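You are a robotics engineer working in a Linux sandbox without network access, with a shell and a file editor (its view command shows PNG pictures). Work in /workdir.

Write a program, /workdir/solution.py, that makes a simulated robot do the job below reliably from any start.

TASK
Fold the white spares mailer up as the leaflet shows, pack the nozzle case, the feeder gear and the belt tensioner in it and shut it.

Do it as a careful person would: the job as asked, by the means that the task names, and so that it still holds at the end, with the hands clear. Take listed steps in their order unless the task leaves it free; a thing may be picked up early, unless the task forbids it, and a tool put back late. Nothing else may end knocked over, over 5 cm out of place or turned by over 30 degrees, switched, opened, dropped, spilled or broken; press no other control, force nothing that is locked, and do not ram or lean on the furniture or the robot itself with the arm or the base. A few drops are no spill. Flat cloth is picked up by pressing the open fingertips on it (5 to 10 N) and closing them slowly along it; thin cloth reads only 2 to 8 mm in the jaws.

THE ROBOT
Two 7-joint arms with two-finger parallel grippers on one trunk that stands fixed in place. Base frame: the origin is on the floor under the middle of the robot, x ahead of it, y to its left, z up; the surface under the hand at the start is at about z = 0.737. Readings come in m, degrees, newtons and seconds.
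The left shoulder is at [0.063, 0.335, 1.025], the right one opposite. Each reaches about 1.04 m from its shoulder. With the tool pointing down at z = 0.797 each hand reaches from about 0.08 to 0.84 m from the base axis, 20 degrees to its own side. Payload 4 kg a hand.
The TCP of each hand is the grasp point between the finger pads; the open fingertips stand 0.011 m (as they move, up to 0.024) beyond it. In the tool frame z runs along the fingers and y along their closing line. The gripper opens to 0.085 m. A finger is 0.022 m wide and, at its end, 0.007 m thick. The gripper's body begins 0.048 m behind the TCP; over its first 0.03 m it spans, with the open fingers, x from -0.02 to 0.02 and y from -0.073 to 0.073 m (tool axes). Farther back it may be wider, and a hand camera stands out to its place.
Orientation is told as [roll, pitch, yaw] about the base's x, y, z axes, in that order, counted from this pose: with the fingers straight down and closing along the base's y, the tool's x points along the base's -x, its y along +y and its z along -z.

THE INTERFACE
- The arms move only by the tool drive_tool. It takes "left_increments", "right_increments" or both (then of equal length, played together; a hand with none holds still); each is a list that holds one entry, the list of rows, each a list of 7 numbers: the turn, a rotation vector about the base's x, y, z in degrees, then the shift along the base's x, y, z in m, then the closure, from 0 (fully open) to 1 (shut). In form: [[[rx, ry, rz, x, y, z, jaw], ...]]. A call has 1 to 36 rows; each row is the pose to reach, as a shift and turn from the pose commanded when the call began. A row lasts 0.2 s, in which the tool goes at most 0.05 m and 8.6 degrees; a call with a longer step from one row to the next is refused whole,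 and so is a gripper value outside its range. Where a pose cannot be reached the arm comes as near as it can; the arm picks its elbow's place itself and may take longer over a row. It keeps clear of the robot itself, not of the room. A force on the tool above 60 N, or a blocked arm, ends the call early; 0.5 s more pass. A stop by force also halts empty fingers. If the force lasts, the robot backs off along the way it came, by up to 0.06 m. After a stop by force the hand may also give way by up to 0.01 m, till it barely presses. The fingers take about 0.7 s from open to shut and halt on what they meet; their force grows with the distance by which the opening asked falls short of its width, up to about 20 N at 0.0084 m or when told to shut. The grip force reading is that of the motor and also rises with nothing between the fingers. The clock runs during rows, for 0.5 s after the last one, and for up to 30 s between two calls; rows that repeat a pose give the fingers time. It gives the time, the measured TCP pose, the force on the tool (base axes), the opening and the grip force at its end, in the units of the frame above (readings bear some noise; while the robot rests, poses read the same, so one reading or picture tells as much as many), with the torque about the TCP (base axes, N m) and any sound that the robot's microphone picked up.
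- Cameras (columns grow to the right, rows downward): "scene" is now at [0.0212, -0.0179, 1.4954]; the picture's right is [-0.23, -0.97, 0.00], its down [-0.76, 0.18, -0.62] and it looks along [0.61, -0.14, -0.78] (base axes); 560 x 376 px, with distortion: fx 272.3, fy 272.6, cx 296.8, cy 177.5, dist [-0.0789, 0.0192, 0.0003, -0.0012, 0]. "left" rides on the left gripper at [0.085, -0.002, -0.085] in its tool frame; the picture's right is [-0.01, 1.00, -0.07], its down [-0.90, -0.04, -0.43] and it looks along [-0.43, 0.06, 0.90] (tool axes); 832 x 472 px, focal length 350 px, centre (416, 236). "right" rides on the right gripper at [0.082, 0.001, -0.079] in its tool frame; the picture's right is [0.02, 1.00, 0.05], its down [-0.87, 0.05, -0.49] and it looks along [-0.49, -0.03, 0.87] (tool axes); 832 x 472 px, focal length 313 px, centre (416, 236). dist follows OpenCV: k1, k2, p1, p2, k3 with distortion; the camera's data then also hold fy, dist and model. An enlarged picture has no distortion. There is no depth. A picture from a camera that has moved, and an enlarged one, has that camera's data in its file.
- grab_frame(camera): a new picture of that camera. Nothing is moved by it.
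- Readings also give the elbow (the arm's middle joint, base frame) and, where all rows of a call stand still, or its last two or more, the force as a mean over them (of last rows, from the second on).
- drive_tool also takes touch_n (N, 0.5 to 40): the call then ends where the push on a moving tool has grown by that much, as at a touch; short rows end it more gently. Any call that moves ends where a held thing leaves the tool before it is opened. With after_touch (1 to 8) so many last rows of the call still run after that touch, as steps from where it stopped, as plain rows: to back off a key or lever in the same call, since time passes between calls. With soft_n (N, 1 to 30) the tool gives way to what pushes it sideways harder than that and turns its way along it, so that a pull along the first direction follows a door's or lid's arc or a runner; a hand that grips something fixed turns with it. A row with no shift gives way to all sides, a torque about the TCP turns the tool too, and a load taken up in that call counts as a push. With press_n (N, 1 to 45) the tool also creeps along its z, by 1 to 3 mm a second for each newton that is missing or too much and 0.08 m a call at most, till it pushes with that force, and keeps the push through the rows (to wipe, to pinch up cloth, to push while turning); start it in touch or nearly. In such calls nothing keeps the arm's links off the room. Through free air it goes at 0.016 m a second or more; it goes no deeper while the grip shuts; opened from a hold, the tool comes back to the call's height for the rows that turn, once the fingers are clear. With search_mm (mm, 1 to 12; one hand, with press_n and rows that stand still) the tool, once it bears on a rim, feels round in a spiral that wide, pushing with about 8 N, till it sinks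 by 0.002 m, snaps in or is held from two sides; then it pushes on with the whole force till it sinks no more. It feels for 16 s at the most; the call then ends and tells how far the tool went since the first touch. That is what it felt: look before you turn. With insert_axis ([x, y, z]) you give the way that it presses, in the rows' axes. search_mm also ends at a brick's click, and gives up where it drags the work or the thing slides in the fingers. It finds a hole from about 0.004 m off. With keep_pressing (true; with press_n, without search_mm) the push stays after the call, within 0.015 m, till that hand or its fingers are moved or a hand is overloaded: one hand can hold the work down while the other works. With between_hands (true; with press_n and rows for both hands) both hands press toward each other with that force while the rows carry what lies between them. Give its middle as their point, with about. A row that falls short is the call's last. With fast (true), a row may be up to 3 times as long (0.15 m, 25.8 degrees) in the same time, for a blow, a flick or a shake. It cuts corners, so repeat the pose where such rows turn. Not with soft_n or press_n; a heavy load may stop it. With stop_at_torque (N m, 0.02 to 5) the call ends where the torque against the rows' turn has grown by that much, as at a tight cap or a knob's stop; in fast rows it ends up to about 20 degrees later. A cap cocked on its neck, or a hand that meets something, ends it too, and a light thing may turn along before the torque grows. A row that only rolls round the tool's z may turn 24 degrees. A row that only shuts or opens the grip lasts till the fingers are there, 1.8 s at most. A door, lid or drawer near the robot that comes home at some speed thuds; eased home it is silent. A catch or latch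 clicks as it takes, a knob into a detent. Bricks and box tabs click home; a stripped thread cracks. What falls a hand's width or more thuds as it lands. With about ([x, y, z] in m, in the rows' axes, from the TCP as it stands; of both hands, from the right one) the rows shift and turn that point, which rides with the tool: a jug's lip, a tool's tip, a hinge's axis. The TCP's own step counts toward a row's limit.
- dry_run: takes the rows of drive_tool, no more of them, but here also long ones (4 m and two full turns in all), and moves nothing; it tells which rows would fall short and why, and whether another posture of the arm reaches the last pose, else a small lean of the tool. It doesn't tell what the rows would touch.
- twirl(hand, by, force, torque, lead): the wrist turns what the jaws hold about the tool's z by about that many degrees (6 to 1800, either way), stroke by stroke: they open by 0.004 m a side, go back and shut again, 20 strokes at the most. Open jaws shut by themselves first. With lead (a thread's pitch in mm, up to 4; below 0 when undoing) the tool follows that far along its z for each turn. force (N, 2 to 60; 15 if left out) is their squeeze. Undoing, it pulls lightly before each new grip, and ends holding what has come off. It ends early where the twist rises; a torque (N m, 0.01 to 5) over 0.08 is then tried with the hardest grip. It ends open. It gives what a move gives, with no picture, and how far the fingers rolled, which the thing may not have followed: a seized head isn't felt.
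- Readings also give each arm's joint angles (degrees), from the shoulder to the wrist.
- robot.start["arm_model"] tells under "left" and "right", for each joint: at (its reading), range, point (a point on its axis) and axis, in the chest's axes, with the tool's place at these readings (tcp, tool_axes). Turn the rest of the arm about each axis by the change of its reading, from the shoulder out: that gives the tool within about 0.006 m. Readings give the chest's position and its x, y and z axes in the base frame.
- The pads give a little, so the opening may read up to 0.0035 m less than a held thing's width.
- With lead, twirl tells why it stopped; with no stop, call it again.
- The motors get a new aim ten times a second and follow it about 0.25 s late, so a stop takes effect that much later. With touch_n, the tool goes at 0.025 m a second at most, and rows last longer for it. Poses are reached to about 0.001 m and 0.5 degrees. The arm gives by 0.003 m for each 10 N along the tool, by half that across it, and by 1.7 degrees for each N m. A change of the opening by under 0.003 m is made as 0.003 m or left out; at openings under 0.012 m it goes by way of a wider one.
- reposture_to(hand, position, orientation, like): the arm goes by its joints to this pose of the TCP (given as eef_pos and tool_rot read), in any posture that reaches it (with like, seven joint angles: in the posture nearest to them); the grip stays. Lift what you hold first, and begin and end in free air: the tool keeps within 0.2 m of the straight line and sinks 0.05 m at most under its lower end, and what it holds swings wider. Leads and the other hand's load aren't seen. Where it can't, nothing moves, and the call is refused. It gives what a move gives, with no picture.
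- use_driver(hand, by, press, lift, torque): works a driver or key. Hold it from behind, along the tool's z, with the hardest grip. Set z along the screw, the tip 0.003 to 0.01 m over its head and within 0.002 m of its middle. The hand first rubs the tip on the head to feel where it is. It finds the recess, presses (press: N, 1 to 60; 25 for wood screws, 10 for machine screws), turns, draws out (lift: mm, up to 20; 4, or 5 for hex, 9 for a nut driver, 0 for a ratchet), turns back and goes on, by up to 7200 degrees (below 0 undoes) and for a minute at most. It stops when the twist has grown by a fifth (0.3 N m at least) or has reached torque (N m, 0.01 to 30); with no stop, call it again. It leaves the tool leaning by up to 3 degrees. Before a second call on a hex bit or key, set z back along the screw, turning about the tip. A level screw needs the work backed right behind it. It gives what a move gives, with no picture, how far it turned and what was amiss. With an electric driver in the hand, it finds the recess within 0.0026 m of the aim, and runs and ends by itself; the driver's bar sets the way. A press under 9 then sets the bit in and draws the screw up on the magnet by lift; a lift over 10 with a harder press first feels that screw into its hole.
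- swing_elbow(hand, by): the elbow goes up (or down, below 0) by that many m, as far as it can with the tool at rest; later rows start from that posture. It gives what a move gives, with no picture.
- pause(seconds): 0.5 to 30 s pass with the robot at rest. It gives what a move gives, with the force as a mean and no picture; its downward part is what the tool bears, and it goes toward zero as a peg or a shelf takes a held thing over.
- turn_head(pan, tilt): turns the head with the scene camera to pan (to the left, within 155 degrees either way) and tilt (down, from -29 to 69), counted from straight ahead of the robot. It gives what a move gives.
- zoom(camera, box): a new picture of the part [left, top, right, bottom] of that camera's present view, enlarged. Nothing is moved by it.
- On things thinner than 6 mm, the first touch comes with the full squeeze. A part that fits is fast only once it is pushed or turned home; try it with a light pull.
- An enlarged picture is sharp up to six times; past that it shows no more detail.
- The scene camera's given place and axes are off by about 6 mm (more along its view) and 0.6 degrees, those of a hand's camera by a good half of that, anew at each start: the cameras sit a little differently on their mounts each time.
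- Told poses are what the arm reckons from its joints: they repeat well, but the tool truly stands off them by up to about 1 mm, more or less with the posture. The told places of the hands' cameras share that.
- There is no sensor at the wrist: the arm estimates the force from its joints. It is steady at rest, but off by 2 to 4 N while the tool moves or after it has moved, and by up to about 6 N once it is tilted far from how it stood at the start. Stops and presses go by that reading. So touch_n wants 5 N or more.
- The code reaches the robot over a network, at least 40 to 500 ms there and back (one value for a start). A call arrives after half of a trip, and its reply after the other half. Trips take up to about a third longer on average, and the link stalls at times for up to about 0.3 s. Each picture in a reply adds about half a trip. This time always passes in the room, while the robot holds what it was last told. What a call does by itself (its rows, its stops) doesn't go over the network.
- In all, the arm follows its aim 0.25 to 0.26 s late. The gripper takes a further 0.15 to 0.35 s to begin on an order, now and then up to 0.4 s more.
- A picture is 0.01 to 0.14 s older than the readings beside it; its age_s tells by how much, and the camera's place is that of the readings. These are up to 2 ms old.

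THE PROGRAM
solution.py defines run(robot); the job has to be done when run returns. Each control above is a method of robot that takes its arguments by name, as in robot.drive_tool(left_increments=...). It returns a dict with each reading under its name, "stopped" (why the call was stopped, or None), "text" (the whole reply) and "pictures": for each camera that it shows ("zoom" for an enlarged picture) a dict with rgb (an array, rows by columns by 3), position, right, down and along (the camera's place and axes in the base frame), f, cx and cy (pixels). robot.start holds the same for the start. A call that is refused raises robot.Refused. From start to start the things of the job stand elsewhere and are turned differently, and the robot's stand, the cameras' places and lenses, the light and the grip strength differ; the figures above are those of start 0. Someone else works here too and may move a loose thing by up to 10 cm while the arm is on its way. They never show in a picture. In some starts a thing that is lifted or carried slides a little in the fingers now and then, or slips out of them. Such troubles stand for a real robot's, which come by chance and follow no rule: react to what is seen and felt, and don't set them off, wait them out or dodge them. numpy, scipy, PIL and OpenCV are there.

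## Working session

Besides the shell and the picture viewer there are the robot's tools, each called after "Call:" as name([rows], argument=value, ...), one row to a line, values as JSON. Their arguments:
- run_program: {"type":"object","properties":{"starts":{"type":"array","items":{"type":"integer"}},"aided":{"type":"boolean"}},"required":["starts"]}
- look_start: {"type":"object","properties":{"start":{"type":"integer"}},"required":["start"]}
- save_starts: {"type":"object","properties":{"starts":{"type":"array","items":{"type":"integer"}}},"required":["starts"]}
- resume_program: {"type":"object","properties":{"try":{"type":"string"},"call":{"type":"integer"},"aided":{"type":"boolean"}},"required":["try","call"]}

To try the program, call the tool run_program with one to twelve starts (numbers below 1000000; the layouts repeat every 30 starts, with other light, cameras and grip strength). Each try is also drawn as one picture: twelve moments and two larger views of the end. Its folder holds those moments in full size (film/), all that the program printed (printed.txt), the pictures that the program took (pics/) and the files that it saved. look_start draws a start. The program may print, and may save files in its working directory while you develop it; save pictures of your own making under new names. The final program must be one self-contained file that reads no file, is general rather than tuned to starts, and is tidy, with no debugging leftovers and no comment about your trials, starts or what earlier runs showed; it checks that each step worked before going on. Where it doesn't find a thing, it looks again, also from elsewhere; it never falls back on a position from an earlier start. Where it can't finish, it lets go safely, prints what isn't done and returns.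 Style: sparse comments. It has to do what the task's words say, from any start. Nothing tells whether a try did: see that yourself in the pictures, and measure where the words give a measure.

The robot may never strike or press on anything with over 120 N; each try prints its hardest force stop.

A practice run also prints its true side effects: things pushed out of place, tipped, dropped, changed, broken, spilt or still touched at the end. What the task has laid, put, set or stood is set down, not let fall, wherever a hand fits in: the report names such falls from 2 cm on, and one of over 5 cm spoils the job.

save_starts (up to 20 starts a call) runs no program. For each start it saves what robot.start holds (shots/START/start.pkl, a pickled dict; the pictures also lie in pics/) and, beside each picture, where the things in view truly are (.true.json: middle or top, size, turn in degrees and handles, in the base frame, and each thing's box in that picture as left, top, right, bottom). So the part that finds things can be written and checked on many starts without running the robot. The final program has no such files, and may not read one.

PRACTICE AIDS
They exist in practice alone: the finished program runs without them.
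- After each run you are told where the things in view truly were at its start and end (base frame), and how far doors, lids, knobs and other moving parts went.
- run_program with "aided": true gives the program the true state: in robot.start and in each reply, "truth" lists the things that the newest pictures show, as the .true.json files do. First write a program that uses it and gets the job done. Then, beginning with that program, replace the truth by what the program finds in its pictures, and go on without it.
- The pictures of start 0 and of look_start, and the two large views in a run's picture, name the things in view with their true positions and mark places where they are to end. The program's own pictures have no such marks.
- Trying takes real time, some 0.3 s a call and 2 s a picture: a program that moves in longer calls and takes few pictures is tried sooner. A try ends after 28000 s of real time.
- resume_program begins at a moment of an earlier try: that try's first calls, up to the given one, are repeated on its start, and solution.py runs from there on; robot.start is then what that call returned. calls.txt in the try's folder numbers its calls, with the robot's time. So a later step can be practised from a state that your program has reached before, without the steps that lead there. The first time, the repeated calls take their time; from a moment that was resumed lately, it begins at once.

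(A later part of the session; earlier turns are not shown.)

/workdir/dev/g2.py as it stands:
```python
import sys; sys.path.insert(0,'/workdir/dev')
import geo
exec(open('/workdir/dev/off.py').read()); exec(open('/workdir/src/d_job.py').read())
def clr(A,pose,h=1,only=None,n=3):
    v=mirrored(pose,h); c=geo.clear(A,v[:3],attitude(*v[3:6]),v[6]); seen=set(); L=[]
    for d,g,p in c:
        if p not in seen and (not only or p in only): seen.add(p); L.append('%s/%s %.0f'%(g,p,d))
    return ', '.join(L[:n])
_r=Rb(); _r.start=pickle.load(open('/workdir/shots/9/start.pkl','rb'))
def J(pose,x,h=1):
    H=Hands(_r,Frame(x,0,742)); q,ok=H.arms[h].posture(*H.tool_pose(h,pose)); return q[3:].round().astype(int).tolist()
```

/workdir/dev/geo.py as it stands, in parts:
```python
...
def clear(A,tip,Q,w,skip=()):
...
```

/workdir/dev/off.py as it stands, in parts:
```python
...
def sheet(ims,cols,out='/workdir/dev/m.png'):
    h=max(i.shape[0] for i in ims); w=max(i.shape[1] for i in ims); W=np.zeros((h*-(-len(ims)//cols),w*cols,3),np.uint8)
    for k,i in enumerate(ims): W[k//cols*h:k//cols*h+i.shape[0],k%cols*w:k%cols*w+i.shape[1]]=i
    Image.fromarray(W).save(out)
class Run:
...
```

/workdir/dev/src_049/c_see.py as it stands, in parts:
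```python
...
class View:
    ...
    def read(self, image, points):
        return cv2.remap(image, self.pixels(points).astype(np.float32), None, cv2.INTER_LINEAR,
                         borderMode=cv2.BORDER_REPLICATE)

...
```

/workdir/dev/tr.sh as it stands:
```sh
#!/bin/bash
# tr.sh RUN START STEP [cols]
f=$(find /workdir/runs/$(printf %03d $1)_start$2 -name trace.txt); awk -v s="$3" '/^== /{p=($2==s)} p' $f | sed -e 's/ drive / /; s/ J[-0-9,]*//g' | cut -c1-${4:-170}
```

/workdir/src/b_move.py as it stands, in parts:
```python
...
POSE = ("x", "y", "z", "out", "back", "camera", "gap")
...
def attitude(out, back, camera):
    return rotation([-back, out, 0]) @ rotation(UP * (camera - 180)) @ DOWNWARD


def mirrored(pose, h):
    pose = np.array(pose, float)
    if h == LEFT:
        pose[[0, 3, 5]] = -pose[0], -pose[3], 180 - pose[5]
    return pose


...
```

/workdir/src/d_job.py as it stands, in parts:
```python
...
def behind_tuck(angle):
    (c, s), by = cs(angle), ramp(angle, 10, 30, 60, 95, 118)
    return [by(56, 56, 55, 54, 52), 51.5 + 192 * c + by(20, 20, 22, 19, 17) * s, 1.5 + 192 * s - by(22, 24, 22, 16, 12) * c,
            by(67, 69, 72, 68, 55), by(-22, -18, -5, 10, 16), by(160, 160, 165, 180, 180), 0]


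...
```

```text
start 83: the program ran to its end; ended at 812 s after 380 calls; force stops 0; side effects: none; picture: runs/050_start83/film.png
truly, at the start (base frame, m): white spares mailer middle [0.604, -0.055, 0.733], turned -66.0 degrees; nozzle case middle [0.458, -0.145, 0.74], turned -165.0 degrees; white spares mailer inside top [0.607, -0.054, 0.735], turned -66.0 degrees; feeder gear middle [0.569, -0.407, 0.739], turned 161.0 degrees; belt tensioner middle [0.606, 0.379, 0.74], turned -34.0 degrees; white spares mailer right front ear middle [0.573, -0.193, 0.733], turned to -0.0 degrees (shut 90.0, open 0.0); white spares mailer right wall top middle [0.672, -0.207, 0.733], turned to -0.0 degrees (shut 90.0, open 0.0); white spares mailer right outer wall middle [0.656, -0.172, 0.733], turned to -0.0 degrees (shut 90.0, open 0.0); white spares mailer right inner wall middle [0.687, -0.24, 0.733], turned to -0.0 degrees (shut 90.0, open 0.0); white spares mailer front wall middle [0.526, -0.091, 0.733], turned to 0.0 degrees (shut 90.0, open 0.0); white spares mailer left inner wall middle [0.52, 0.129, 0.733], turned to -0.0 degrees (shut 90.0, open 0.0); white spares mailer left wall top middle [0.536, 0.096, 0.733], turned to -0.0 degrees (shut 90.0, open 0.0); white spares mailer left outer wall middle [0.551, 0.061, 0.733], turned to -0.0 degrees (shut 90.0, open 0.0); white spares mailer left back ear middle [0.634, 0.082, 0.733], turned to 0.0 degrees (shut 90.0, open 0.0); white spares mailer left front ear middle [0.48, 0.012, 0.733], turned to -0.0 degrees (shut 90.0, open 0.0); white spares mailer right back ear middle [0.727, -0.123, 0.733], turned to 0.0 degrees (shut 90.0, open 0.0)
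truly, at the end (base frame, m): white spares mailer middle [0.549, 0.002, 0.733], turned -88.0 degrees; white spares mailer right wall top middle [0.552, -0.088, 0.803], turned to 90.4 degrees (shut 90.0, open 0.0); white spares mailer left wall top middle [0.547, 0.092, 0.803], turned to 88.8 degrees (shut 90.0, open 0.0); white spares mailer right front ear middle [0.523, -0.089, 0.767], turned to 89.5 degrees (shut 90.0, open 0.0); white spares mailer right outer wall middle [0.552, -0.092, 0.768], turned to 89.6 degrees (shut 90.0, open 0.0); white spares mailer left outer wall middle [0.547, 0.095, 0.768], turned to 89.6 degrees (shut 90.0, open 0.0); white spares mailer left front ear middle [0.518, 0.091, 0.767], turned to 89.4 degrees (shut 90.0, open 0.0); white spares mailer right inner wall middle [0.552, -0.085, 0.769], turned to 89.0 degrees (shut 90.0, open 0.0); white spares mailer right lid wing middle [0.554, -0.078, 0.775], turned to 94.2 degrees (shut 90.0, open 0.0); white spares mailer left inner wall middle [0.547, 0.088, 0.769], turned to 90.6 degrees (shut 90.0, open 0.0); white spares mailer left lid wing middle [0.549, 0.082, 0.775], turned to 93.9 degrees (shut 90.0, open 0.0); white spares mailer lid middle [0.55, 0.002, 0.8], turned to 91.6 degrees (shut 90.0, open 0.0); white spares mailer front wall middle [0.498, 0.0, 0.768], turned to 89.5 degrees (shut 90.0, open 0.0); white spares mailer tuck flap middle [0.501, 0.0, 0.767], turned to 88.0 degrees (shut 90.0, open 0.0); white spares mailer back wall middle [0.6, 0.003, 0.768], turned to 90.9 degrees (shut 90.0, open 0.0)
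truly, parts that move: white spares mailer right front ear turns from 90 (shut) to 0 (open) degrees: -0 at the start, -10.5 to 151.3 on the way, 89.5 at the end; white spares mailer right wall top turns from 90 (shut) to 0 (open) degrees: -0 at the start, -0 to 90.9 on the way, 90.4 at the end; white spares mailer right outer wall turns from 90 (shut) to 0 (open) degrees: -0 at the start, -0 to 90.3 on the way, 89.6 at the end; white spares mailer right inner wall turns from 90 (shut) to 0 (open) degrees: -0 at the start, -0 to 109 on the way, 89 at the end; white spares mailer front wall turns from 90 (shut) to 0 (open) degrees: 0 at the start, 0 to 140.1 on the way, 89.5 at the end; white spares mailer left inner wall turns from 90 (shut) to 0 (open) degrees: -0 at the start, -0 to 110.4 on the way, 90.6 at the end; white spares mailer left wall top turns from 90 (shut) to 0 (open) degrees: -0 at the start, -0.6 to 88.9 on the way, 88.8 at the end; white spares mailer left outer wall turns from 90 (shut) to 0 (open) degrees: -0 at the start, -0 to 90.4 on the way, 89.6 at the end
The mailer is folded, packed and shut.
t811 Fmax 34

start 69: the program ran to its end; ended at 888 s after 384 calls; force stops 0; side effects: none; picture: runs/050_start69/film.png
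truly, at the start (base frame, m): white spares mailer middle [0.619, 0.137, 0.747], turned 133.0 degrees; nozzle case middle [0.688, 0.381, 0.754], turned 94.0 degrees; white spares mailer inside top [0.616, 0.134, 0.748], turned 133.0 degrees; feeder gear middle [0.688, -0.165, 0.754], turned -83.0 degrees; belt tensioner middle [0.641, -0.273, 0.753], turned -90.0 degrees; white spares mailer right outer wall middle [0.532, 0.23, 0.747], turned to -0.0 degrees (shut 90.0, open 0.0); white spares mailer right wall top middle [0.506, 0.258, 0.747], turned to 0.0 degrees (shut 90.0, open 0.0); white spares mailer right inner wall middle [0.48, 0.285, 0.747], turned to 0.0 degrees (shut 90.0, open 0.0); white spares mailer right front ear middle [0.604, 0.277, 0.747], turned to -0.0 degrees (shut 90.0, open 0.0); white spares mailer right back ear middle [0.48, 0.161, 0.747], turned to 0.0 degrees (shut 90.0, open 0.0); white spares mailer front wall middle [0.682, 0.195, 0.747], turned to 0.0 degrees (shut 90.0, open 0.0); white spares mailer back wall middle [0.556, 0.078, 0.747], turned to -0.0 degrees (shut 90.0, open 0.0); white spares mailer left lid wing middle [0.569, -0.058, 0.747], turned to 0.0 degrees (shut 90.0, open 0.0); white spares mailer right lid wing middle [0.422, 0.099, 0.747], turned to -0.0 degrees (shut 90.0, open 0.0); white spares mailer tuck flap middle [0.436, -0.035, 0.747], turned to -0.0 degrees (shut 90.0, open 0.0); white spares mailer lid middle [0.495, 0.02, 0.747], turned to -0.0 degrees (shut 90.0, open 0.0)
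truly, at the end (base frame, m): white spares mailer middle [0.59, 0.0, 0.747], turned -88.0 degrees; white spares mailer right wall top middle [0.594, -0.09, 0.816], turned to 89.6 degrees (shut 90.0, open 0.0); white spares mailer left wall top middle [0.587, 0.09, 0.816], turned to 85.7 degrees (shut 90.0, open 0.0); white spares mailer right front ear middle [0.565, -0.091, 0.78], turned to 89.5 degrees (shut 90.0, open 0.0); white spares mailer right outer wall middle [0.594, -0.093, 0.782], turned to 89.6 degrees (shut 90.0, open 0.0); white spares mailer left outer wall middle [0.587, 0.094, 0.782], turned to 89.6 degrees (shut 90.0, open 0.0); white spares mailer left front ear middle [0.558, 0.089, 0.78], turned to 89.4 degrees (shut 90.0, open 0.0); white spares mailer right inner wall middle [0.594, -0.086, 0.782], turned to 89.8 degrees (shut 90.0, open 0.0); white spares mailer right lid wing middle [0.596, -0.079, 0.789], turned to 96.8 degrees (shut 90.0, open 0.0); white spares mailer left inner wall middle [0.587, 0.087, 0.783], turned to 93.7 degrees (shut 90.0, open 0.0); white spares mailer left lid wing middle [0.59, 0.08, 0.788], turned to 94.2 degrees (shut 90.0, open 0.0); white spares mailer lid middle [0.591, 0.0, 0.814], turned to 91.8 degrees (shut 90.0, open 0.0); white spares mailer front wall middle [0.539, -0.002, 0.781], turned to 89.5 degrees (shut 90.0, open 0.0); white spares mailer tuck flap middle [0.542, -0.002, 0.78], turned to 87.8 degrees (shut 90.0, open 0.0); white spares mailer back wall middle [0.641, 0.002, 0.782], turned to 90.9 degrees (shut 90.0, open 0.0)
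truly, parts that move: white spares mailer right outer wall turns from 90 (shut) to 0 (open) degrees: -0 at the start, -0 to 90.4 on the way, 89.6 at the end; white spares mailer right wall top turns from 90 (shut) to 0 (open) degrees: 0 at the start, 0 to 89.7 on the way, 89.6 at the end; white spares mailer right inner wall turns from 90 (shut) to 0 (open) degrees: 0 at the start, 0 to 109.4 on the way, 89.8 at the end; white spares mailer right front ear turns from 90 (shut) to 0 (open) degrees: -0 at the start, -12.7 to 152.3 on the way, 89.5 at the end; white spares mailer right back ear turns from 90 (shut) to 0 (open) degrees: 0 at the start, -19.9 to 154.7 on the way, 89.5 at the end; white spares mailer front wall turns from 90 (shut) to 0 (open) degrees: 0 at the start, 0 to 141.2 on the way, 89.5 at the end; white spares mailer back wall turns from 90 (shut) to 0 (open) degrees: -0 at the start, -0 to 145.2 on the way, 90.9 at the end; white spares mailer left lid wing turns from 90 (shut) to 0 (open) degrees: 0 at the start, 0 to 159.8 on the way, 94.2 at the end
The mailer is folded, packed and shut.
t887 Fmax 28

start 63: the program ran to its end; ended at 832 s after 386 calls; force stops 0; side effects: none; picture: runs/050_start63/film.png
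truly, at the start (base frame, m): white spares mailer middle [0.588, 0.048, 0.747], turned -50.0 degrees; nozzle case middle [0.611, 0.517, 0.753], turned -159.0 degrees; white spares mailer inside top [0.591, 0.05, 0.748], turned -50.0 degrees; feeder gear middle [0.626, -0.286, 0.754], turned 48.0 degrees; belt tensioner middle [0.81, -0.105, 0.753], turned -32.0 degrees; white spares mailer right front ear middle [0.596, -0.093, 0.747], turned to -0.0 degrees (shut 90.0, open 0.0); white spares mailer front wall middle [0.522, -0.007, 0.747], turned to 0.0 degrees (shut 90.0, open 0.0); white spares mailer right outer wall middle [0.67, -0.05, 0.747], turned to -0.0 degrees (shut 90.0, open 0.0); white spares mailer right wall top middle [0.695, -0.079, 0.747], turned to -0.0 degrees (shut 90.0, open 0.0); white spares mailer right inner wall middle [0.718, -0.107, 0.747], turned to -0.0 degrees (shut 90.0, open 0.0); white spares mailer left front ear middle [0.451, 0.08, 0.747], turned to -0.0 degrees (shut 90.0, open 0.0); white spares mailer left inner wall middle [0.458, 0.203, 0.747], turned to -0.0 degrees (shut 90.0, open 0.0); white spares mailer left wall top middle [0.481, 0.175, 0.747], turned to -0.0 degrees (shut 90.0, open 0.0); white spares mailer left outer wall middle [0.506, 0.146, 0.747], turned to -0.0 degrees (shut 90.0, open 0.0); white spares mailer right back ear middle [0.725, 0.016, 0.747], turned to 0.0 degrees (shut 90.0, open 0.0); white spares mailer back wall middle [0.654, 0.103, 0.747], turned to -0.0 degrees (shut 90.0, open 0.0)
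truly, at the end (base frame, m): white spares mailer middle [0.573, 0.0, 0.747], turned -90.0 degrees; white spares mailer right wall top middle [0.574, -0.09, 0.816], turned to 90.3 degrees (shut 90.0, open 0.0); white spares mailer left wall top middle [0.573, 0.091, 0.816], turned to 88.3 degrees (shut 90.0, open 0.0); white spares mailer right outer wall middle [0.574, -0.093, 0.782], turned to 89.6 degrees (shut 90.0, open 0.0); white spares mailer right front ear middle [0.545, -0.09, 0.78], turned to 89.5 degrees (shut 90.0, open 0.0); white spares mailer left outer wall middle [0.573, 0.094, 0.782], turned to 89.6 degrees (shut 90.0, open 0.0); white spares mailer left front ear middle [0.545, 0.091, 0.78], turned to 89.5 degrees (shut 90.0, open 0.0); white spares mailer right inner wall middle [0.574, -0.086, 0.782], turned to 89.1 degrees (shut 90.0, open 0.0); white spares mailer right lid wing middle [0.578, -0.079, 0.789], turned to 95.2 degrees (shut 90.0, open 0.0); white spares mailer left inner wall middle [0.573, 0.087, 0.783], turned to 91.1 degrees (shut 90.0, open 0.0); white spares mailer left lid wing middle [0.577, 0.08, 0.789], turned to 96.0 degrees (shut 90.0, open 0.0); white spares mailer lid middle [0.576, 0.0, 0.814], turned to 93.2 degrees (shut 90.0, open 0.0); white spares mailer front wall middle [0.522, 0.0, 0.781], turned to 91.1 degrees (shut 90.0, open 0.0); white spares mailer tuck flap middle [0.526, 0.0, 0.78], turned to 86.3 degrees (shut 90.0, open 0.0); white spares mailer back wall middle [0.625, 0.001, 0.782], turned to 89.3 degrees (shut 90.0, open 0.0)
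truly, parts that move: white spares mailer right front ear turns from 90 (shut) to 0 (open) degrees: -0 at the start, -13.5 to 149.9 on the way, 89.5 at the end; white spares mailer front wall turns from 90 (shut) to 0 (open) degrees: 0 at the start, 0 to 141.6 on the way, 91.1 at the end; white spares mailer right outer wall turns from 90 (shut) to 0 (open) degrees: -0 at the start, -0.1 to 90.3 on the way, 89.6 at the end; white spares mailer right wall top turns from 90 (shut) to 0 (open) degrees: -0 at the start, -0 to 90.5 on the way, 90.3 at the end; white spares mailer right inner wall turns from 90 (shut) to 0 (open) degrees: -0 at the start, -0 to 108.3 on the way, 89.1 at the end; white spares mailer left front ear turns from 90 (shut) to 0 (open) degrees: -0 at the start, -13.5 to 152.9 on the way, 89.5 at the end; white spares mailer left inner wall turns from 90 (shut) to 0 (open) degrees: -0 at the start, -0 to 110.6 on the way, 91.1 at the end; white spares mailer left wall top turns from 90 (shut) to 0 (open) degrees: -0 at the start, -0.6 to 88.5 on the way, 88.3 at the end
The mailer is folded, packed and shut.
t831 Fmax 33

start 67: the program ran to its end; ended at 789 s after 371 calls; force stops 0; side effects: none; picture: runs/050_start67/film.png
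truly, at the start (base frame, m): white spares mailer middle [0.585, -0.04, 0.745], turned -124.0 degrees; nozzle case middle [0.662, -0.431, 0.752], turned -91.0 degrees; white spares mailer inside top [0.588, -0.042, 0.747], turned -124.0 degrees; feeder gear middle [0.809, 0.109, 0.753], turned -98.0 degrees; belt tensioner middle [0.507, -0.37, 0.752], turned 157.0 degrees; white spares mailer right inner wall middle [0.472, -0.208, 0.745], turned to -0.0 degrees (shut 90.0, open 0.0); white spares mailer front wall middle [0.514, 0.008, 0.745], turned to 0.0 degrees (shut 90.0, open 0.0); white spares mailer left front ear middle [0.577, 0.101, 0.745], turned to -0.0 degrees (shut 90.0, open 0.0); white spares mailer right wall top middle [0.493, -0.178, 0.745], turned to -0.0 degrees (shut 90.0, open 0.0); white spares mailer right back ear middle [0.592, -0.18, 0.745], turned to 0.0 degrees (shut 90.0, open 0.0); white spares mailer right lid wing middle [0.666, -0.223, 0.745], turned to 0.0 degrees (shut 90.0, open 0.0); white spares mailer right front ear middle [0.452, -0.086, 0.745], turned to -0.0 degrees (shut 90.0, open 0.0); white spares mailer right outer wall middle [0.514, -0.146, 0.745], turned to -0.0 degrees (shut 90.0, open 0.0); white spares mailer left outer wall middle [0.656, 0.067, 0.745], turned to -0.0 degrees (shut 90.0, open 0.0); white spares mailer left wall top middle [0.677, 0.098, 0.745], turned to -0.0 degrees (shut 90.0, open 0.0); white spares mailer left inner wall middle [0.698, 0.129, 0.745], turned to -0.0 degrees (shut 90.0, open 0.0)
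truly, at the end (base frame, m): white spares mailer middle [0.548, 0.0, 0.745], turned -88.0 degrees; white spares mailer right wall top middle [0.55, -0.09, 0.815], turned to 88.7 degrees (shut 90.0, open 0.0); white spares mailer left wall top middle [0.546, 0.09, 0.815], turned to 88.6 degrees (shut 90.0, open 0.0); white spares mailer right front ear middle [0.521, -0.091, 0.779], turned to 89.5 degrees (shut 90.0, open 0.0); white spares mailer right outer wall middle [0.551, -0.093, 0.78], turned to 89.6 degrees (shut 90.0, open 0.0); white spares mailer left outer wall middle [0.545, 0.094, 0.78], turned to 89.6 degrees (shut 90.0, open 0.0); white spares mailer left front ear middle [0.516, 0.089, 0.779], turned to 89.4 degrees (shut 90.0, open 0.0); white spares mailer right inner wall middle [0.55, -0.086, 0.781], turned to 90.7 degrees (shut 90.0, open 0.0); white spares mailer left inner wall middle [0.546, 0.086, 0.781], turned to 90.8 degrees (shut 90.0, open 0.0); white spares mailer right lid wing middle [0.552, -0.08, 0.787], turned to 94.5 degrees (shut 90.0, open 0.0); white spares mailer left lid wing middle [0.548, 0.081, 0.787], turned to 92.8 degrees (shut 90.0, open 0.0); white spares mailer lid middle [0.548, 0.0, 0.812], turned to 91.6 degrees (shut 90.0, open 0.0); white spares mailer front wall middle [0.496, -0.001, 0.78], turned to 89.4 degrees (shut 90.0, open 0.0); white spares mailer tuck flap middle [0.499, -0.001, 0.779], turned to 88.0 degrees (shut 90.0, open 0.0); white spares mailer back wall middle [0.599, 0.001, 0.78], turned to 91.0 degrees (shut 90.0, open 0.0)
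truly, parts that move: white spares mailer right inner wall turns from 90 (shut) to 0 (open) degrees: -0 at the start, -0 to 109.4 on the way, 90.7 at the end; white spares mailer front wall turns from 90 (shut) to 0 (open) degrees: 0 at the start, 0 to 141.3 on the way, 89.4 at the end; white spares mailer left front ear turns from 90 (shut) to 0 (open) degrees: -0 at the start, -12.9 to 151.5 on the way, 89.4 at the end; white spares mailer right wall top turns from 90 (shut) to 0 (open) degrees: -0 at the start, -0 to 90.1 on the way, 88.7 at the end; white spares mailer right back ear turns from 90 (shut) to 0 (open) degrees: 0 at the start, -19.7 to 154.4 on the way, 89.4 at the end; white spares mailer right lid wing turns from 90 (shut) to 0 (open) degrees: 0 at the start, -1.3 to 160.7 on the way, 94.5 at the end; white spares mailer right front ear turns from 90 (shut) to 0 (open) degrees: -0 at the start, -12.9 to 153.4 on the way, 89.5 at the end; white spares mailer right outer wall turns from 90 (shut) to 0 (open) degrees: -0 at the start, -0.7 to 90.4 on the way, 89.6 at the end
The mailer is folded, packed and shut.
t789 Fmax 35

start 81: the program ran to its end; ended at 804 s after 366 calls; force stops 0; side effects: none; picture: runs/050_start81/film.png
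truly, at the start (base frame, m): white spares mailer middle [0.596, -0.07, 0.743], turned -84.0 degrees; nozzle case middle [0.775, 0.205, 0.75], turned 95.0 degrees; white spares mailer inside top [0.6, -0.069, 0.745], turned -84.0 degrees; feeder gear middle [0.678, -0.369, 0.751], turned 49.0 degrees; belt tensioner middle [0.565, -0.376, 0.75], turned 6.0 degrees; white spares mailer left inner wall middle [0.574, 0.132, 0.743], turned to -0.0 degrees (shut 90.0, open 0.0); white spares mailer left wall top middle [0.578, 0.095, 0.743], turned to -0.0 degrees (shut 90.0, open 0.0); white spares mailer left outer wall middle [0.582, 0.058, 0.743], turned to -0.0 degrees (shut 90.0, open 0.0); white spares mailer left front ear middle [0.5, 0.033, 0.743], turned to -0.0 degrees (shut 90.0, open 0.0); white spares mailer left back ear middle [0.668, 0.052, 0.743], turned to 0.0 degrees (shut 90.0, open 0.0); white spares mailer right inner wall middle [0.618, -0.271, 0.743], turned to -0.0 degrees (shut 90.0, open 0.0); white spares mailer right wall top middle [0.614, -0.234, 0.743], turned to -0.0 degrees (shut 90.0, open 0.0); white spares mailer right front ear middle [0.524, -0.191, 0.743], turned to -0.0 degrees (shut 90.0, open 0.0); white spares mailer front wall middle [0.511, -0.079, 0.743], turned to -0.0 degrees (shut 90.0, open 0.0); white spares mailer right outer wall middle [0.61, -0.197, 0.743], turned to -0.0 degrees (shut 90.0, open 0.0); white spares mailer back wall middle [0.682, -0.06, 0.743], turned to -0.0 degrees (shut 90.0, open 0.0)
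truly, at the end (base frame, m): white spares mailer middle [0.587, 0.003, 0.743], turned -90.0 degrees; white spares mailer right wall top middle [0.588, -0.087, 0.813], turned to 90.3 degrees (shut 90.0, open 0.0); white spares mailer left wall top middle [0.586, 0.093, 0.813], turned to 88.5 degrees (shut 90.0, open 0.0); white spares mailer right front ear middle [0.559, -0.088, 0.777], turned to 89.5 degrees (shut 90.0, open 0.0); white spares mailer right outer wall middle [0.588, -0.091, 0.778], turned to 89.6 degrees (shut 90.0, open 0.0); white spares mailer left outer wall middle [0.586, 0.096, 0.778], turned to 89.6 degrees (shut 90.0, open 0.0); white spares mailer left front ear middle [0.557, 0.093, 0.777], turned to 89.4 degrees (shut 90.0, open 0.0); white spares mailer right inner wall middle [0.588, -0.084, 0.779], turned to 89.1 degrees (shut 90.0, open 0.0); white spares mailer left inner wall middle [0.586, 0.089, 0.779], turned to 90.9 degrees (shut 90.0, open 0.0); white spares mailer right lid wing middle [0.59, -0.077, 0.785], turned to 94.6 degrees (shut 90.0, open 0.0); white spares mailer left lid wing middle [0.589, 0.083, 0.785], turned to 93.8 degrees (shut 90.0, open 0.0); white spares mailer lid middle [0.587, 0.003, 0.81], turned to 91.5 degrees (shut 90.0, open 0.0); white spares mailer front wall middle [0.535, 0.002, 0.778], turned to 89.3 degrees (shut 90.0, open 0.0); white spares mailer tuck flap middle [0.538, 0.002, 0.777], turned to 88.2 degrees (shut 90.0, open 0.0); white spares mailer back wall middle [0.638, 0.003, 0.778], turned to 91.1 degrees (shut 90.0, open 0.0)
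truly, parts that move: white spares mailer left inner wall turns from 90 (shut) to 0 (open) degrees: -0 at the start, -0 to 110.5 on the way, 90.9 at the end; white spares mailer left wall top turns from 90 (shut) to 0 (open) degrees: -0 at the start, -0.5 to 88.6 on the way, 88.5 at the end; white spares mailer left outer wall turns from 90 (shut) to 0 (open) degrees: -0 at the start, -0 to 90.4 on the way, 89.6 at the end; white spares mailer left front ear turns from 90 (shut) to 0 (open) degrees: -0 at the start, -11.9 to 149.5 on the way, 89.4 at the end; white spares mailer left back ear turns from 90 (shut) to 0 (open) degrees: 0 at the start, -19 to 153.6 on the way, 89.5 at the end; white spares mailer right inner wall turns from 90 (shut) to 0 (open) degrees: -0 at the start, -0 to 108.2 on the way, 89.1 at the end; white spares mailer right wall top turns from 90 (shut) to 0 (open) degrees: -0 at the start, -0 to 90.9 on the way, 90.3 at the end; white spares mailer right front ear turns from 90 (shut) to 0 (open) degrees: -0 at the start, -11.9 to 150.5 on the way, 89.5 at the end
The mailer is folded, packed and shut.
t803 Fmax 33
```

```bash
cd /workdir; dev/tr.sh 50 73 10 | grep -v pause | cut -c1-190; grep -n "fold_tuck\|put_in" runs/050_start73/trace.txt | tail -9 | cut -c1-140; dev/tr.sh 50 65 9 | grep "spare\|set_aside" | cut -c1-120 | head -8
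```

```text
== 10 fold the tuck flap
t736 hold:1013 L 62,-57,109 w57 F1,-1,-0 | -0,-2,2 y-0 t0 
  look t737 #40 ok 132/62 err 1.5,-0.7,0.2 rw=0(72)
t739 hold:1015 L 53,-52,33 w57 F1,1,1 | -1,-2,2 y-0 t0 
t741 grasp:317 L 52,-51,34 w3 F1,1,1 | -1,-1,2 y-0 t0 
  look t741 #41 ok 93/22 err 1.9,0.4,-1.0
t749 fold_tuck:1244 R 52,67,207 w60 F-1,3,-0 | 0,-3,2 y1 t0 
t750 fold_tuck:1245 R 52,65,208 w3 F-1,3,-0 | 0,-3,2 y1 t0  l=3 t=-0
t754 fold_tuck:1246 R 50,17,159 w4 F0,-9,6 | -2,7,4 y3 t2  fw=86 l=19 rw=76 t=95
t759 fold_tuck:1248 R 51,28,190 w3 F-2,2,3 | -1,0,2 y2 t1  fw=89 l=8 t=58
t760 fold_tuck:1249 R 52,28,189 w40 F-0,1,-0 | -1,-2,2 y1 t0  t=52
t766 fold_tuck:1250 R 216,20,169 w83 F-0,1,-2 | -1,-2,2 y1 t0  fw=90
  look t767 #42 BAD 105/86 err 1.3,1.2,-0.7 l=0(7) rw=0(77)
  look t771 #43 BAD 115/110 err 1.1,1.5,-0.2 l=0(7) rw=0(77)
!! Trouble("the mailer doesn't look as it should")
t774 give_up:1307 R 215,19,169 w83 F-0,2,-2 | -1,-2,2 y1 t0 
t776 give_up:1308 R 215,20,259 w83 F-1,2,-2 | -1,-2,2 y1 t0 
t777 give_up:1307 L 50,-54,33 w30 F0,1,-0 | -1,-2,2 y1 t0 
t781 give_up:1308 L 50,-54,260 w30 F0,-0,-0 | -1,-2,2 y1 t0  l=6 t=49
310:t691 drive put_in:1226 R 250,-41,170 w0 F0,1,-0 J98,-0,55,38 | -0,-2,2 y-0 t0  rw=72
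332:t732 drive put_in:1226 R 250,-41,169 w0 F-0,-0,-1 J97,1,56,37 | -0,-1,2 y-0 t0 
341:t749 drive fold_tuck:1244 R 52,67,207 w60 F-1,3,-0 J83,-68,71,-41 | 0,-3,2 y1 t0 
342:t750 drive fold_tuck:1245 R 52,65,208 w3 F-1,3,-0 J83,-67,72,-41 | 0,-3,2 y1 t0  l=3 t=-0
343:t754 drive fold_tuck:1246 R 50,17,159 w4 F0,-9,6 J90,-52,57,71 | -2,7,4 y3 t2  fw=86 l=19 rw=76 t=95
344:t756 pause fold_tuck:1247 R 50,18,158 w4 F-1,-8,5 J90,-52,57,71 L 50,-47,38 w3 F1,8,4 J95,0,38,-118 | -2,7,4 y3 t2 
345:t759 drive fold_tuck:1248 R 51,28,190 w3 F-2,2,3 J91,-62,62,25 | -1,0,2 y2 t1  fw=89 l=8 t=58
346:t760 drive fold_tuck:1249 R 52,28,189 w40 F-0,1,-0 J91,-62,62,25 | -1,-2,2 y1 t0  t=52
347:t766 drive fold_tuck:1250 R 216,20,169 w83 F-0,1,-2 J90,-18,55,110 | -1,-2,2 y1 t0  fw=90
== 9 pack the spares
  spare nozzle case scene#58 [ 717.9 -345.6] 98 61x38 err [-0.1  0.4] 0
  spare nozzle case right#60 [ 717.1 -345.4] 98 62x42 err [-0.9  0.6] 0
t561 set_aside:960 R 350,163,40 w41 F-1,2,-2 | -0,-1,2 y-0 t0 
  spare nozzle case scene#61 [ 715.7 -345.2] 98 62x38 err [-0.3  0.8] 0
  spare nozzle case right#63 [ 714.9 -344.7] 98 62x42 err [-1.1  1.3] 0
t585 set_aside:960 R 349,164,39 w41 F-0,0,-3 | -0,-1,2 y0 t0 
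  spare nozzle case scene#64 [ 716.5 -345.3] 98 61x38 err [-0.5  0.7] -0
```

```bash
cd /workdir && sed -n '303,310p' runs/050_start73/trace.txt | cut -c1-140; grep -o "bw=[0-9]* " runs/050_start73/trace.txt | tr '\n' ' ' | tail -c 120; echo; for d in runs/04[79]_* runs/050_*; do echo -n "${d:5} "; sed -n '/== 9/,/== 10/p' $d/trace.txt | grep -v look | grep -o "[lr]w=[-0-9]*\|bw=[0-9]*" | tr '\n' ' '; echo -n "; "; done; echo; python3 - <<'E'
exec(open('/workdir/dev/g2.py').read())
A={n:90 for n in geo.PAN}
for n in('base','lid','tuck','llw','rlw'): A[n]=0
A['bw']=89
for t in np.linspace(0,1,11)[2:9]:
    p=np.array([0,0,110,0,-17,270,0])*(1-t)+t*np.array([250,-40,170,15,0,135,0]); q=p+[0,22*(1-t),0,0,0,0,0]; print(round(t,1),clr(A,p,n=1),'|',clr(A,q,n=1))
E
```

```text
t676 drive stow:1192 R 0,-2,110 w0 F1,0,0 J80,47,63,111 | -0,-2,2 y-0 t0 
t678 pause view:577 | -0,-2,2 y-0 t0 
  spare feeder gear right#76 [572.9 -14.6] 21 41x37 err [3.9 1.4] -11
t679 drive push_aside:1201 R -1,-20,45 w0 F0,2,2 J81,47,59,110 | -0,-2,2 y-0 t0 
t682 drive push_aside:1202 R 0,-20,10 w0 F-0,-0,-1 J82,50,56,107 | -0,-2,2 y-0 t0 
t685 drive push_aside:1203 R 18,21,10 w0 F0,0,-0 J91,62,44,95 | -0,-2,2 y-0 t0 
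t686 drive push_aside:1204 R -1,21,50 w0 F-2,1,-1 J87,58,50,99 | -0,-2,2 y-0 t0 
t691 drive put_in:1226 R 250,-41,170 w0 F0,1,-0 J98,-0,55,38 | -0,-2,2 y-0 t0  rw=72
bw=2  bw=24  bw=88  bw=41  bw=112  bw=118  bw=141  bw=145  bw=117  bw=83  bw=81  bw=70  bw=93  bw=83  bw=83  
047_start36 ; 047_start38 ; 047_start40 ; 047_start41 ; 047_start42 ; 047_start44 ; 047_start46 ; 047_start48 ; 049_start49 ; 049_start50 ; 049_start52 ; 049_start55 ; 049_start56 ; 049_start57 ; 049_start58 ; 049_start62 ; 049_start64 ; 049_start65 ; 050_start59 ; 050_start63 ; 050_start65 ; 050_start67 ; 050_start69 ; 050_start73 rw=72 ; 050_start77 ; 050_start81 ; 050_start83 ; 050_start84 ; 
0.2 box/tuck 22 | box/tuck 11
0.3 link+/tuck 26 | link+/tuck 15
0.4 link+/tuck 28 | link+/tuck 19
0.5 link+/tuck 43 | link+/tuck 35
0.6 foll+/tuck 59 | foll+/tuck 53
0.7 cam/tuck 54 | cam/tuck 49
0.8 fing-/rlw 62 | fing-/rlw 60
```

```bash
cd /workdir && dev/tr.sh 50 73 9 | grep -v "pause\|stand_back" | cut -c1-110 | sed -n '3,46p' | grep -v "pick\|set_down"; python3 - <<'E'
exec(open('/workdir/dev/off.py').read())
R=Run('050_start73'); ims=[]
for n,v in sorted(R.views.items()):
    if 560<v['t']<700:
        w=v['T']['right lid wing']; print(n,v['camera'],'%.0f'%v['t'],w['now'],'%.0f'%w['at'],end=' | ')
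        if v['camera']=='scene' and v['t']>590:
            im=np.array(Image.open(R.pics[n]).convert('RGB'))
            if im.shape[1]<1.8*im.shape[0]: ims.append(cv2.resize(im,(250,250)))
sheet(ims,6)
E
```

```text
t541 let_go:1027 L 250,-40,172 w0 F-1,-0,1 | 3,-2,2 y-0 t0 
  spare nozzle case scene#57 [594.6 342.6] 32 58x32 err [ 1.6 -2.4] -1
  look t545 #27 ok 160/28 err 1.5,-0.6,0.2 rw=0(78)
  spare nozzle case left#59 [592.9 343.7] 32 55x38 err [-0.1 -1.3] -1
t556 grasp:317 L 344,41,6 w38 F1,1,0 | -1,-1,2 y-0 t0 
t561 stow:1184 L 250,-19,39 w38 F1,1,-1 | -1,-1,2 y-0 t0 
  look t561 #28 ok 160/29 err 1.6,-0.5,0.2
t564 stow:1188 L 14,-4,94 w38 F1,1,-1 | -0,-2,2 y-0 t0 
t572 stow:1192 L -0,-0,109 w0 F1,0,-0 | -0,-2,2 y-0 t0 
  spare nozzle case left#61 [547.4  15.6] 90 53x39 err [ 4.4 -1.4] 1
t575 push_aside:1201 L -19,-4,44 w0 F1,1,0 | -0,-2,2 y-0 t0 
t578 push_aside:1202 L -19,-5,10 w0 F-1,1,0 | -0,-2,2 y-0 t0 
t580 push_aside:1203 L 18,-5,10 w0 F-0,0,-0 | -0,-2,2 y-0 t0 
t581 push_aside:1204 L 0,-4,49 w0 F-0,1,-0 | -0,-2,2 y-0 t0 
t586 put_in:1226 L 250,-40,169 w0 F1,-0,0 | -0,-2,2 y-0 t0 
  look t586 #29 ok 160/30 err 1.6,-0.2,0.1 rw=0(78)
  spare feeder gear scene#63 [ 681.8 -359.9] 0 41x39 err [-0.2  0.1] 26
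  look t590 #30 ok 160/29 err 1.6,-0.3,0.1 rw=0(78)
  spare feeder gear right#65 [ 680.7 -360.8] 30 42x42 err [-1.3 -0.8] 56
t602 grasp:317 R 360,139,7 w44 F0,-2,-0 | -0,-2,2 y-0 t0 
t607 stow:1184 R 249,-17,40 w44 F1,0,-1 | -0,-2,2 y-0 t0 
  look t607 #31 ok 159/30 err 1.5,-0.3,0.1 rw=0(78)
t609 stow:1188 R 114,-17,95 w27 F-0,1,-2 | -0,-1,2 y-0 t0  STOP stopped in row 7 (right hand): the held thing 
t611 stow:1188 R 15,23,95 w0 F2,-0,-1 | -0,-1,2 y-0 t0 
t613 stow:1192 R -0,-1,110 w0 F1,1,-2 | -0,-1,2 y-0 t0 
  spare feeder gear right#67 [ 535.1 -160.7] 90 42x34 err [-0.9 -0.7] -3
t619 put_in:1226 R 250,-40,170 w0 F1,-1,-0 | -0,-1,2 y-0 t0 
  look t619 #32 ok 159/30 err 1.5,-0.2,0.1 rw=0(78)
  spare feeder gear scene#69 [ 537.2 -160.7] 6 43x40 err [ 1.2 -0.7] -87
  look t623 #33 ok 159/31 err 1.5,-0.3,0.2 rw=0(78)
t629 drag_clear:1167 R 191,-8,45 w85 F-0,1,-0 | -0,-1,2 y-0 t0 
  spare feeder gear right#71 [ 534.8 -157.3] 56 40x40 err [-1.2  2.7] -37
60 scene 561 77.6 551 | 61 left 574 77.6 574 | 62 scene 586 77.6 586 | 63 scene 590 77.6 586 | 64 scene 590 77.6 586 | 65 right 594 77.6 594 | 66 scene 607 77.6 607 | 67 right 614 77.6 614 | 68 scene 619 77.6 619 | 69 scene 623 77.6 619 | 70 scene 623 77.6 619 | 71 right 630 77.6 630 | 72 scene 646 77.6 642 | 73 scene 646 77.6 642 | 74 right 652 77.6 652 | 75 scene 665 77.6 665 | 76 right 678 77.6 678 | 77 scene 691 72.1 691 | 78 scene 695 72.1 691 | 79 scene 695 72.1 691 | 
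```

View /workdir/dev/m.png

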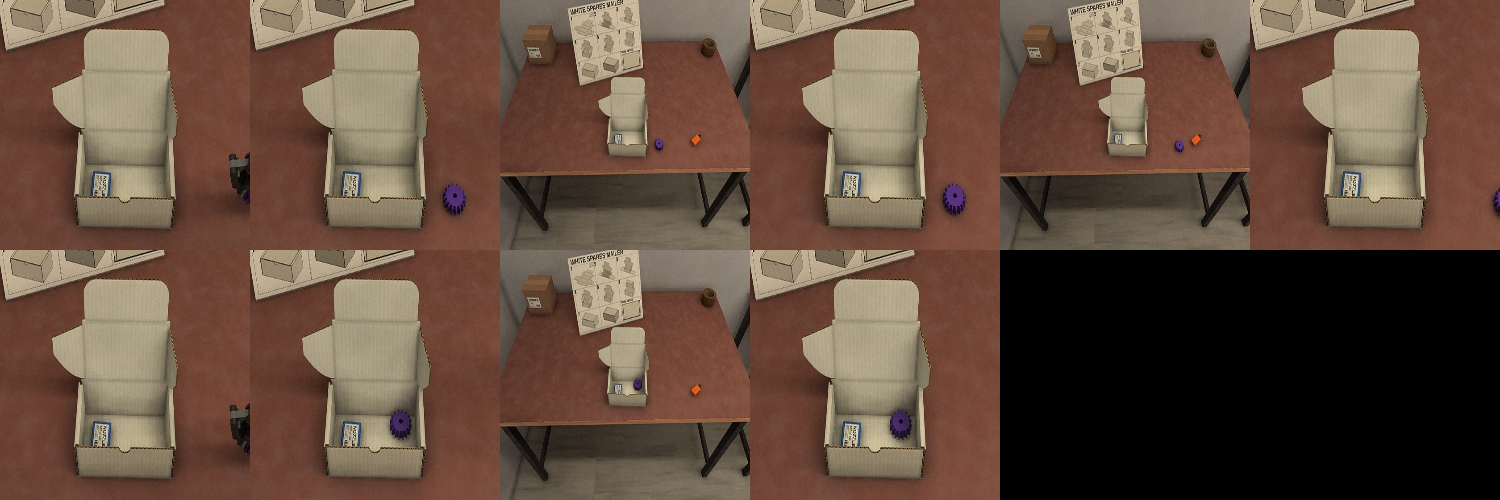

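```bash
cd /workdir && n=$(grep -n "rw=[1-9][0-9]" runs/050_start73/trace.txt | head -1 | cut -d: -f1); sed -n "$((n-9)),$((n+7))p" runs/050_start73/trace.txt | grep -v pause | cut -c1-170; echo; sed -n '/== 4/,/== 5/p' runs/050_start83/trace.txt | grep "get_under" | sed -n '2,7p' | cut -c1-150
```

```text
  look t183 #11 ok 187/14 err 0.3,-0.0,-0.3
t184 drive get_under_lid:1057 L 34,-51,37 w3 F-1,1,1 J95,-39,48,-89 | 0,0,4 y0 t2 
t187 drive get_under_lid:1058 R 190,218,26 w0 F-1,2,-3 J58,-72,70,132 | 0,0,4 y0 t2  fw=88
t189 drive get_under_lid:1059 L 34,-51,137 w3 F-0,-0,1 J100,-50,54,-72 | 14,-3,103 y0 t27  fw=72
t192 drive get_under_lid:1060 R 58,242,26 w0 F-1,1,-2 J56,-77,61,128 | 14,-3,103 y0 t26 
t194 drive get_under_lid:1061 L 34,-50,36 w3 F1,2,1 J95,-39,47,-88 | -0,-1,19 y0 t15  fw=106 rw=3
t195 drive get_under_lid:1062 L 34,-52,36 w50 F-0,1,0 J96,-39,46,-88 | -0,-1,18 y0 t16  bw=2 fw=84
t203 drive get_under_lid:1064 L 16,-32,110 w81 F0,1,-0 J96,32,41,86 | -0,-2,18 y0 t16  fw=82
t206 drive get_under_lid:1064 L 14,4,20 w85 F-0,-0,0 J94,47,34,104 | -1,-1,17 y0 t16 
t207 drive get_under_lid:1064 L 15,7,6 w85 F-4,-2,22 J94,49,32,102 | -1,2,2 y0 t0  bw=24 l=6 rw=18
t213 drive fold_back:1071 R 54,54,193 w0 F-0,4,-0 J75,-61,80,121 L 15,7,6 w85 F-4,-1,22 J94,49,32,102 | -1,2,2 y0 t0  bw=88 l=9 rw=11 t=2
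t218 drive fold_back:1073 R 151,205,89 w0 F-1,1,-3 J60,-71,73,124 L 15,7,6 w85 F-4,-1,22 J94,49,32,102 | -1,2,2 y0 t0  bw=41 l=1
t226 drive fold_back:1074 L 175,-5,95 w71 F1,0,0 J97,-35,50,-24 | -1,0,2 y0 t0 
t228 drive fold_back:1074 L 175,0,80 w71 F-1,3,-1 J97,-44,53,-62 | -1,0,2 y0 t0 
  look t230 #12 ok 324/44 err 0.5,-0.2,0.2 rw=0(10)

t140 drive get_under_lid:1057 L 35,-52,38 w3 F-1,-0,-0 J95,-34,44,-92 | 0,0,4 y0 t2  fw=88
t142 drive get_under_lid:1058 R 190,218,26 w0 F-2,-3,1 J57,-60,64,129 | -0,-1,4 y0 t2 
t145 drive get_under_lid:1059 L 34,-52,137 w3 F-1,0,-2 J101,-48,50,-73 | 15,-3,103 y0 t27  fw=72
t147 drive get_under_lid:1060 R 57,242,26 w0 F-1,-2,3 J55,-65,54,126 | 15,-3,103 y0 t27 
t149 drive get_under_lid:1061 L 34,-51,36 w3 F-2,1,2 J96,-36,43,-90 | 1,-1,18 y0 t16  bw=2 fw=105 rw=3
t150 drive get_under_lid:1062 L 34,-52,36 w50 F-0,0,0 J96,-36,43,-90 | 1,-1,17 y0 t16  fw=84
```

```bash
cd /workdir && awk '/fold_back:1074/{f=1} f' runs/050_start73/trace.txt | grep -v pause | sed -n '4,14p' | sed 's/ L [^|]*|/ |/' | cut -c1-150; grep -n "rw=[4-9][0-9]" runs/050_start73/trace.txt | head -3 | cut -c1-190; echo;  sed -n '/== 4/,/== 5/p' runs/050_start83/trace.txt | grep -v pause | tail -15 | sed 's/ L [^|]*|/ |/' | cut -c1-130; for d in runs/04[79]_* runs/050_*; do echo -n "${d:14}:"; sed -n '/== 4/,/== 5/p' $d/trace.txt | grep -v look | grep -o "rw=[-0-9]*" | cut -c4- | tr '\n' ','; echo -n " "; done
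```

```text
t232 drive fold_back:1080 | -0,-1,2 y-0 t0 
t234 drive fold_back:1080 | -0,-1,2 y-0 t0 
t239 drive fold_back:1081 R 52,-24,177 w0 F-2,4,0 J85,-53,76,116 | -0,-1,2 y-0 t0  bw=112 l=6
t241 drive fold_back:1082 R 30,21,76 w0 F-1,3,-1 J72,-45,71,104 | -0,-1,2 y-0 t0  bw=118 l=3
t244 drive fold_back:1083 R 23,-7,56 w0 F4,8,10 J98,-53,40,119 | -0,-2,2 y-0 t0  bw=141 lbe=-6 l=7 rbe=-6
t252 drive fold_back:1085 R 30,-27,163 w0 F-1,1,-0 J80,-44,74,101 | -0,-2,2 y-0 t0  bw=117 lbe=-6 l=2
t256 drive fold_back:1086 R 190,152,167 w0 F-2,3,-1 J55,-62,88,113 | -0,-2,2 y-0 t0  bw=83 rbe=-6
t257 drive fold_back:1087 | -0,-2,2 y-0 t0  STOP stopped in row 3 (left hand): the held thing left the tool; the comman
t258 drive fold_back:1087 | -0,-2,2 y-0 t0 
  look t260 #13 ok 274/81 err 0.4,-0.5,-0.1 bw=84(83) rbe=-0(-6) rw=0(10) lbe=-0(-6)
t266 drive fold_back:1089 R 251,-41,170 w0 F0,0,-2 J98,-16,58,169 | -0,-0,2 y0 t0 
133:t292 drive fold_ears:1099 R 201,-0,110 w0 F0,2,-0 J94,44,59,139 | 0,-1,2 y0 t0  rw=57
209:t494 drive fold_side:1124 R 103,-9,121 w0 F2,2,-0 J98,38,44,135 | -2,-1,2 y1 t0  rw=79 ro=83 rt=6
210:t494 drive fold_side:1125 R 90,-7,124 w0 F3,1,0 J96,38,46,131 | -2,-1,2 y1 t0  rfe=89 rw=92 ro=89

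t182 drive fold_back:1074 | 0,0,1 y0 t0 
t184 drive fold_back:1074 | 0,0,1 y0 t0 
  look t185 #9 ok 356/53 err 0.1,-0.4,0.6
t187 drive fold_back:1080 | -0,-0,1 y-1 t0 
t189 drive fold_back:1080 | -0,-0,2 y0 t0 
t195 drive fold_back:1081 R 52,-24,176 w0 F-1,0,2 J84,-46,71,112 | -0,-0,2 y0 t0  l=6
t197 drive fold_back:1082 R 30,21,76 w0 F1,-1,4 J71,-37,67,101 | -0,-0,2 y0 t0  bw=118 l=3
t200 drive fold_back:1083 R 23,-6,56 w0 F4,8,12 J98,-44,34,114 | -0,-1,2 y-1 t0  bw=141 lbe=-6 l=7 rbe=-6
t208 drive fold_back:1085 R 30,-27,164 w0 F-0,-0,1 J80,-37,70,97 | -0,-1,2 y-1 t0  lbe=-7 l=2
t211 drive fold_back:1086 R 190,152,166 w0 F-3,-0,3 J54,-53,84,112 | -0,-1,2 y-1 t0  bw=83 rbe=-7
t212 drive fold_back:1087 | -0,-1,1 y-1 t0  STOP stopped in row 3 (left hand): the held thing left the tool; the comman
t214 drive fold_back:1087 | -0,-1,1 y-1 t0 
  look t215 #10 ok 297/72 err 0.5,-0.3,0.5 bw=84(83) rbe=-0(-7) rw=0(2) lbe=-0(-7)
t221 drive fold_back:1089 R 251,-40,170 w0 F1,-1,-1 J98,-10,56,164 | -0,-0,1 y-0 t0 
== 5 fold in the right ears
36:3,15,-1, 38:3,13,-1, 40:3,15,1, 41:3,14,-1, 42:3,14,-1, 44:3,14,-1, 46:3,14,-1, 48:3,16,2, 49:3,14,-1, 50:3,14,-1, 52:3,14,-1, 55:3,14,-1, 56:3,14,-1, 57:3,14,-1, 58:3,15,1, 62:3,14,-1, 64:3,14,-1, 65: 59:3,18,5, 63:3,14,-1, 65:3,14,-1, 67:3,14,-1, 69:3,13,-1, 73:3,18,11, 77:3,15,0, 81:3,15,-1, 83:3,16,1, 84:3,14,-1, 
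```

```bash
cd /workdir; python3 - <<'E'
exec(open('/workdir/dev/g2.py').read())
def dist(A,p,n): 
    v=mirrored(p,1); return min(d for d,g,q in geo.clear(A,v[:3],attitude(*v[3:6]),v[6]) if q==n)
def ev(p,a0):
    A={n:0 for n in geo.PAN}; A['fw']=82; A['lid']=6
    for b in range(int(a0)+30,0,-1):
        A['bw']=b
        if dist(A,p,'tuck')<0: break
    for w in range(40,-21,-2):
        A['rlw']=w
        if dist(A,p,'rlw')<0: break
    return 'bw%d w%d tab%.0f'%(b,w,dist(A,p,'table'))
for a in(14,22,30,45):
    p=np.array(behind_tuck(a)); print(a,p.round(),ev(p,a),J(p,600))
p0=np.array(behind_tuck(14))
for k,d in((5,-10),(5,-20),(5,10),(4,6),(0,8),(1,10),(3,3)):
    p=p0.copy(); p[k]+=d; print(POSE[k],d,ev(p,14),J(p,600),J(p,545))
E
```

```text
14 [ 56. 243.  26.  67. -21. 160.   0.] bw14 w40 tab10 [33, -51, 59, 110]
22 [ 56. 237.  52.  68. -20. 160.   0.] bw23 w40 tab35 [35, -50, 60, 108]
30 [ 56. 228.  77.  69. -18. 160.   0.] bw31 w40 tab58 [37, -50, 61, 106]
45 [ 56. 202. 121.  70. -12. 162.   0.] bw45 w-20 tab102 [38, -49, 67, 101]
camera -10 bw15 w40 tab8 [33, -51, 59, 100] [55, -55, 50, 113]
camera -20 bw16 w40 tab7 [33, -51, 59, 90] [55, -55, 50, 103]
camera 10 bw12 w40 tab9 [33, -50, 59, 120] [55, -54, 49, 133]
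back 6 bw14 w40 tab12 [16, -47, 70, 97] [47, -50, 57, 112]
x 8 bw12 w40 tab10 [33, -50, 59, 110] [55, -54, 50, 123]
y 10 bw13 w40 tab10 [27, -50, 61, 107] [52, -54, 51, 121]
out 3 bw13 w40 tab4 [30, -52, 62, 110] [53, -56, 52, 124]
```

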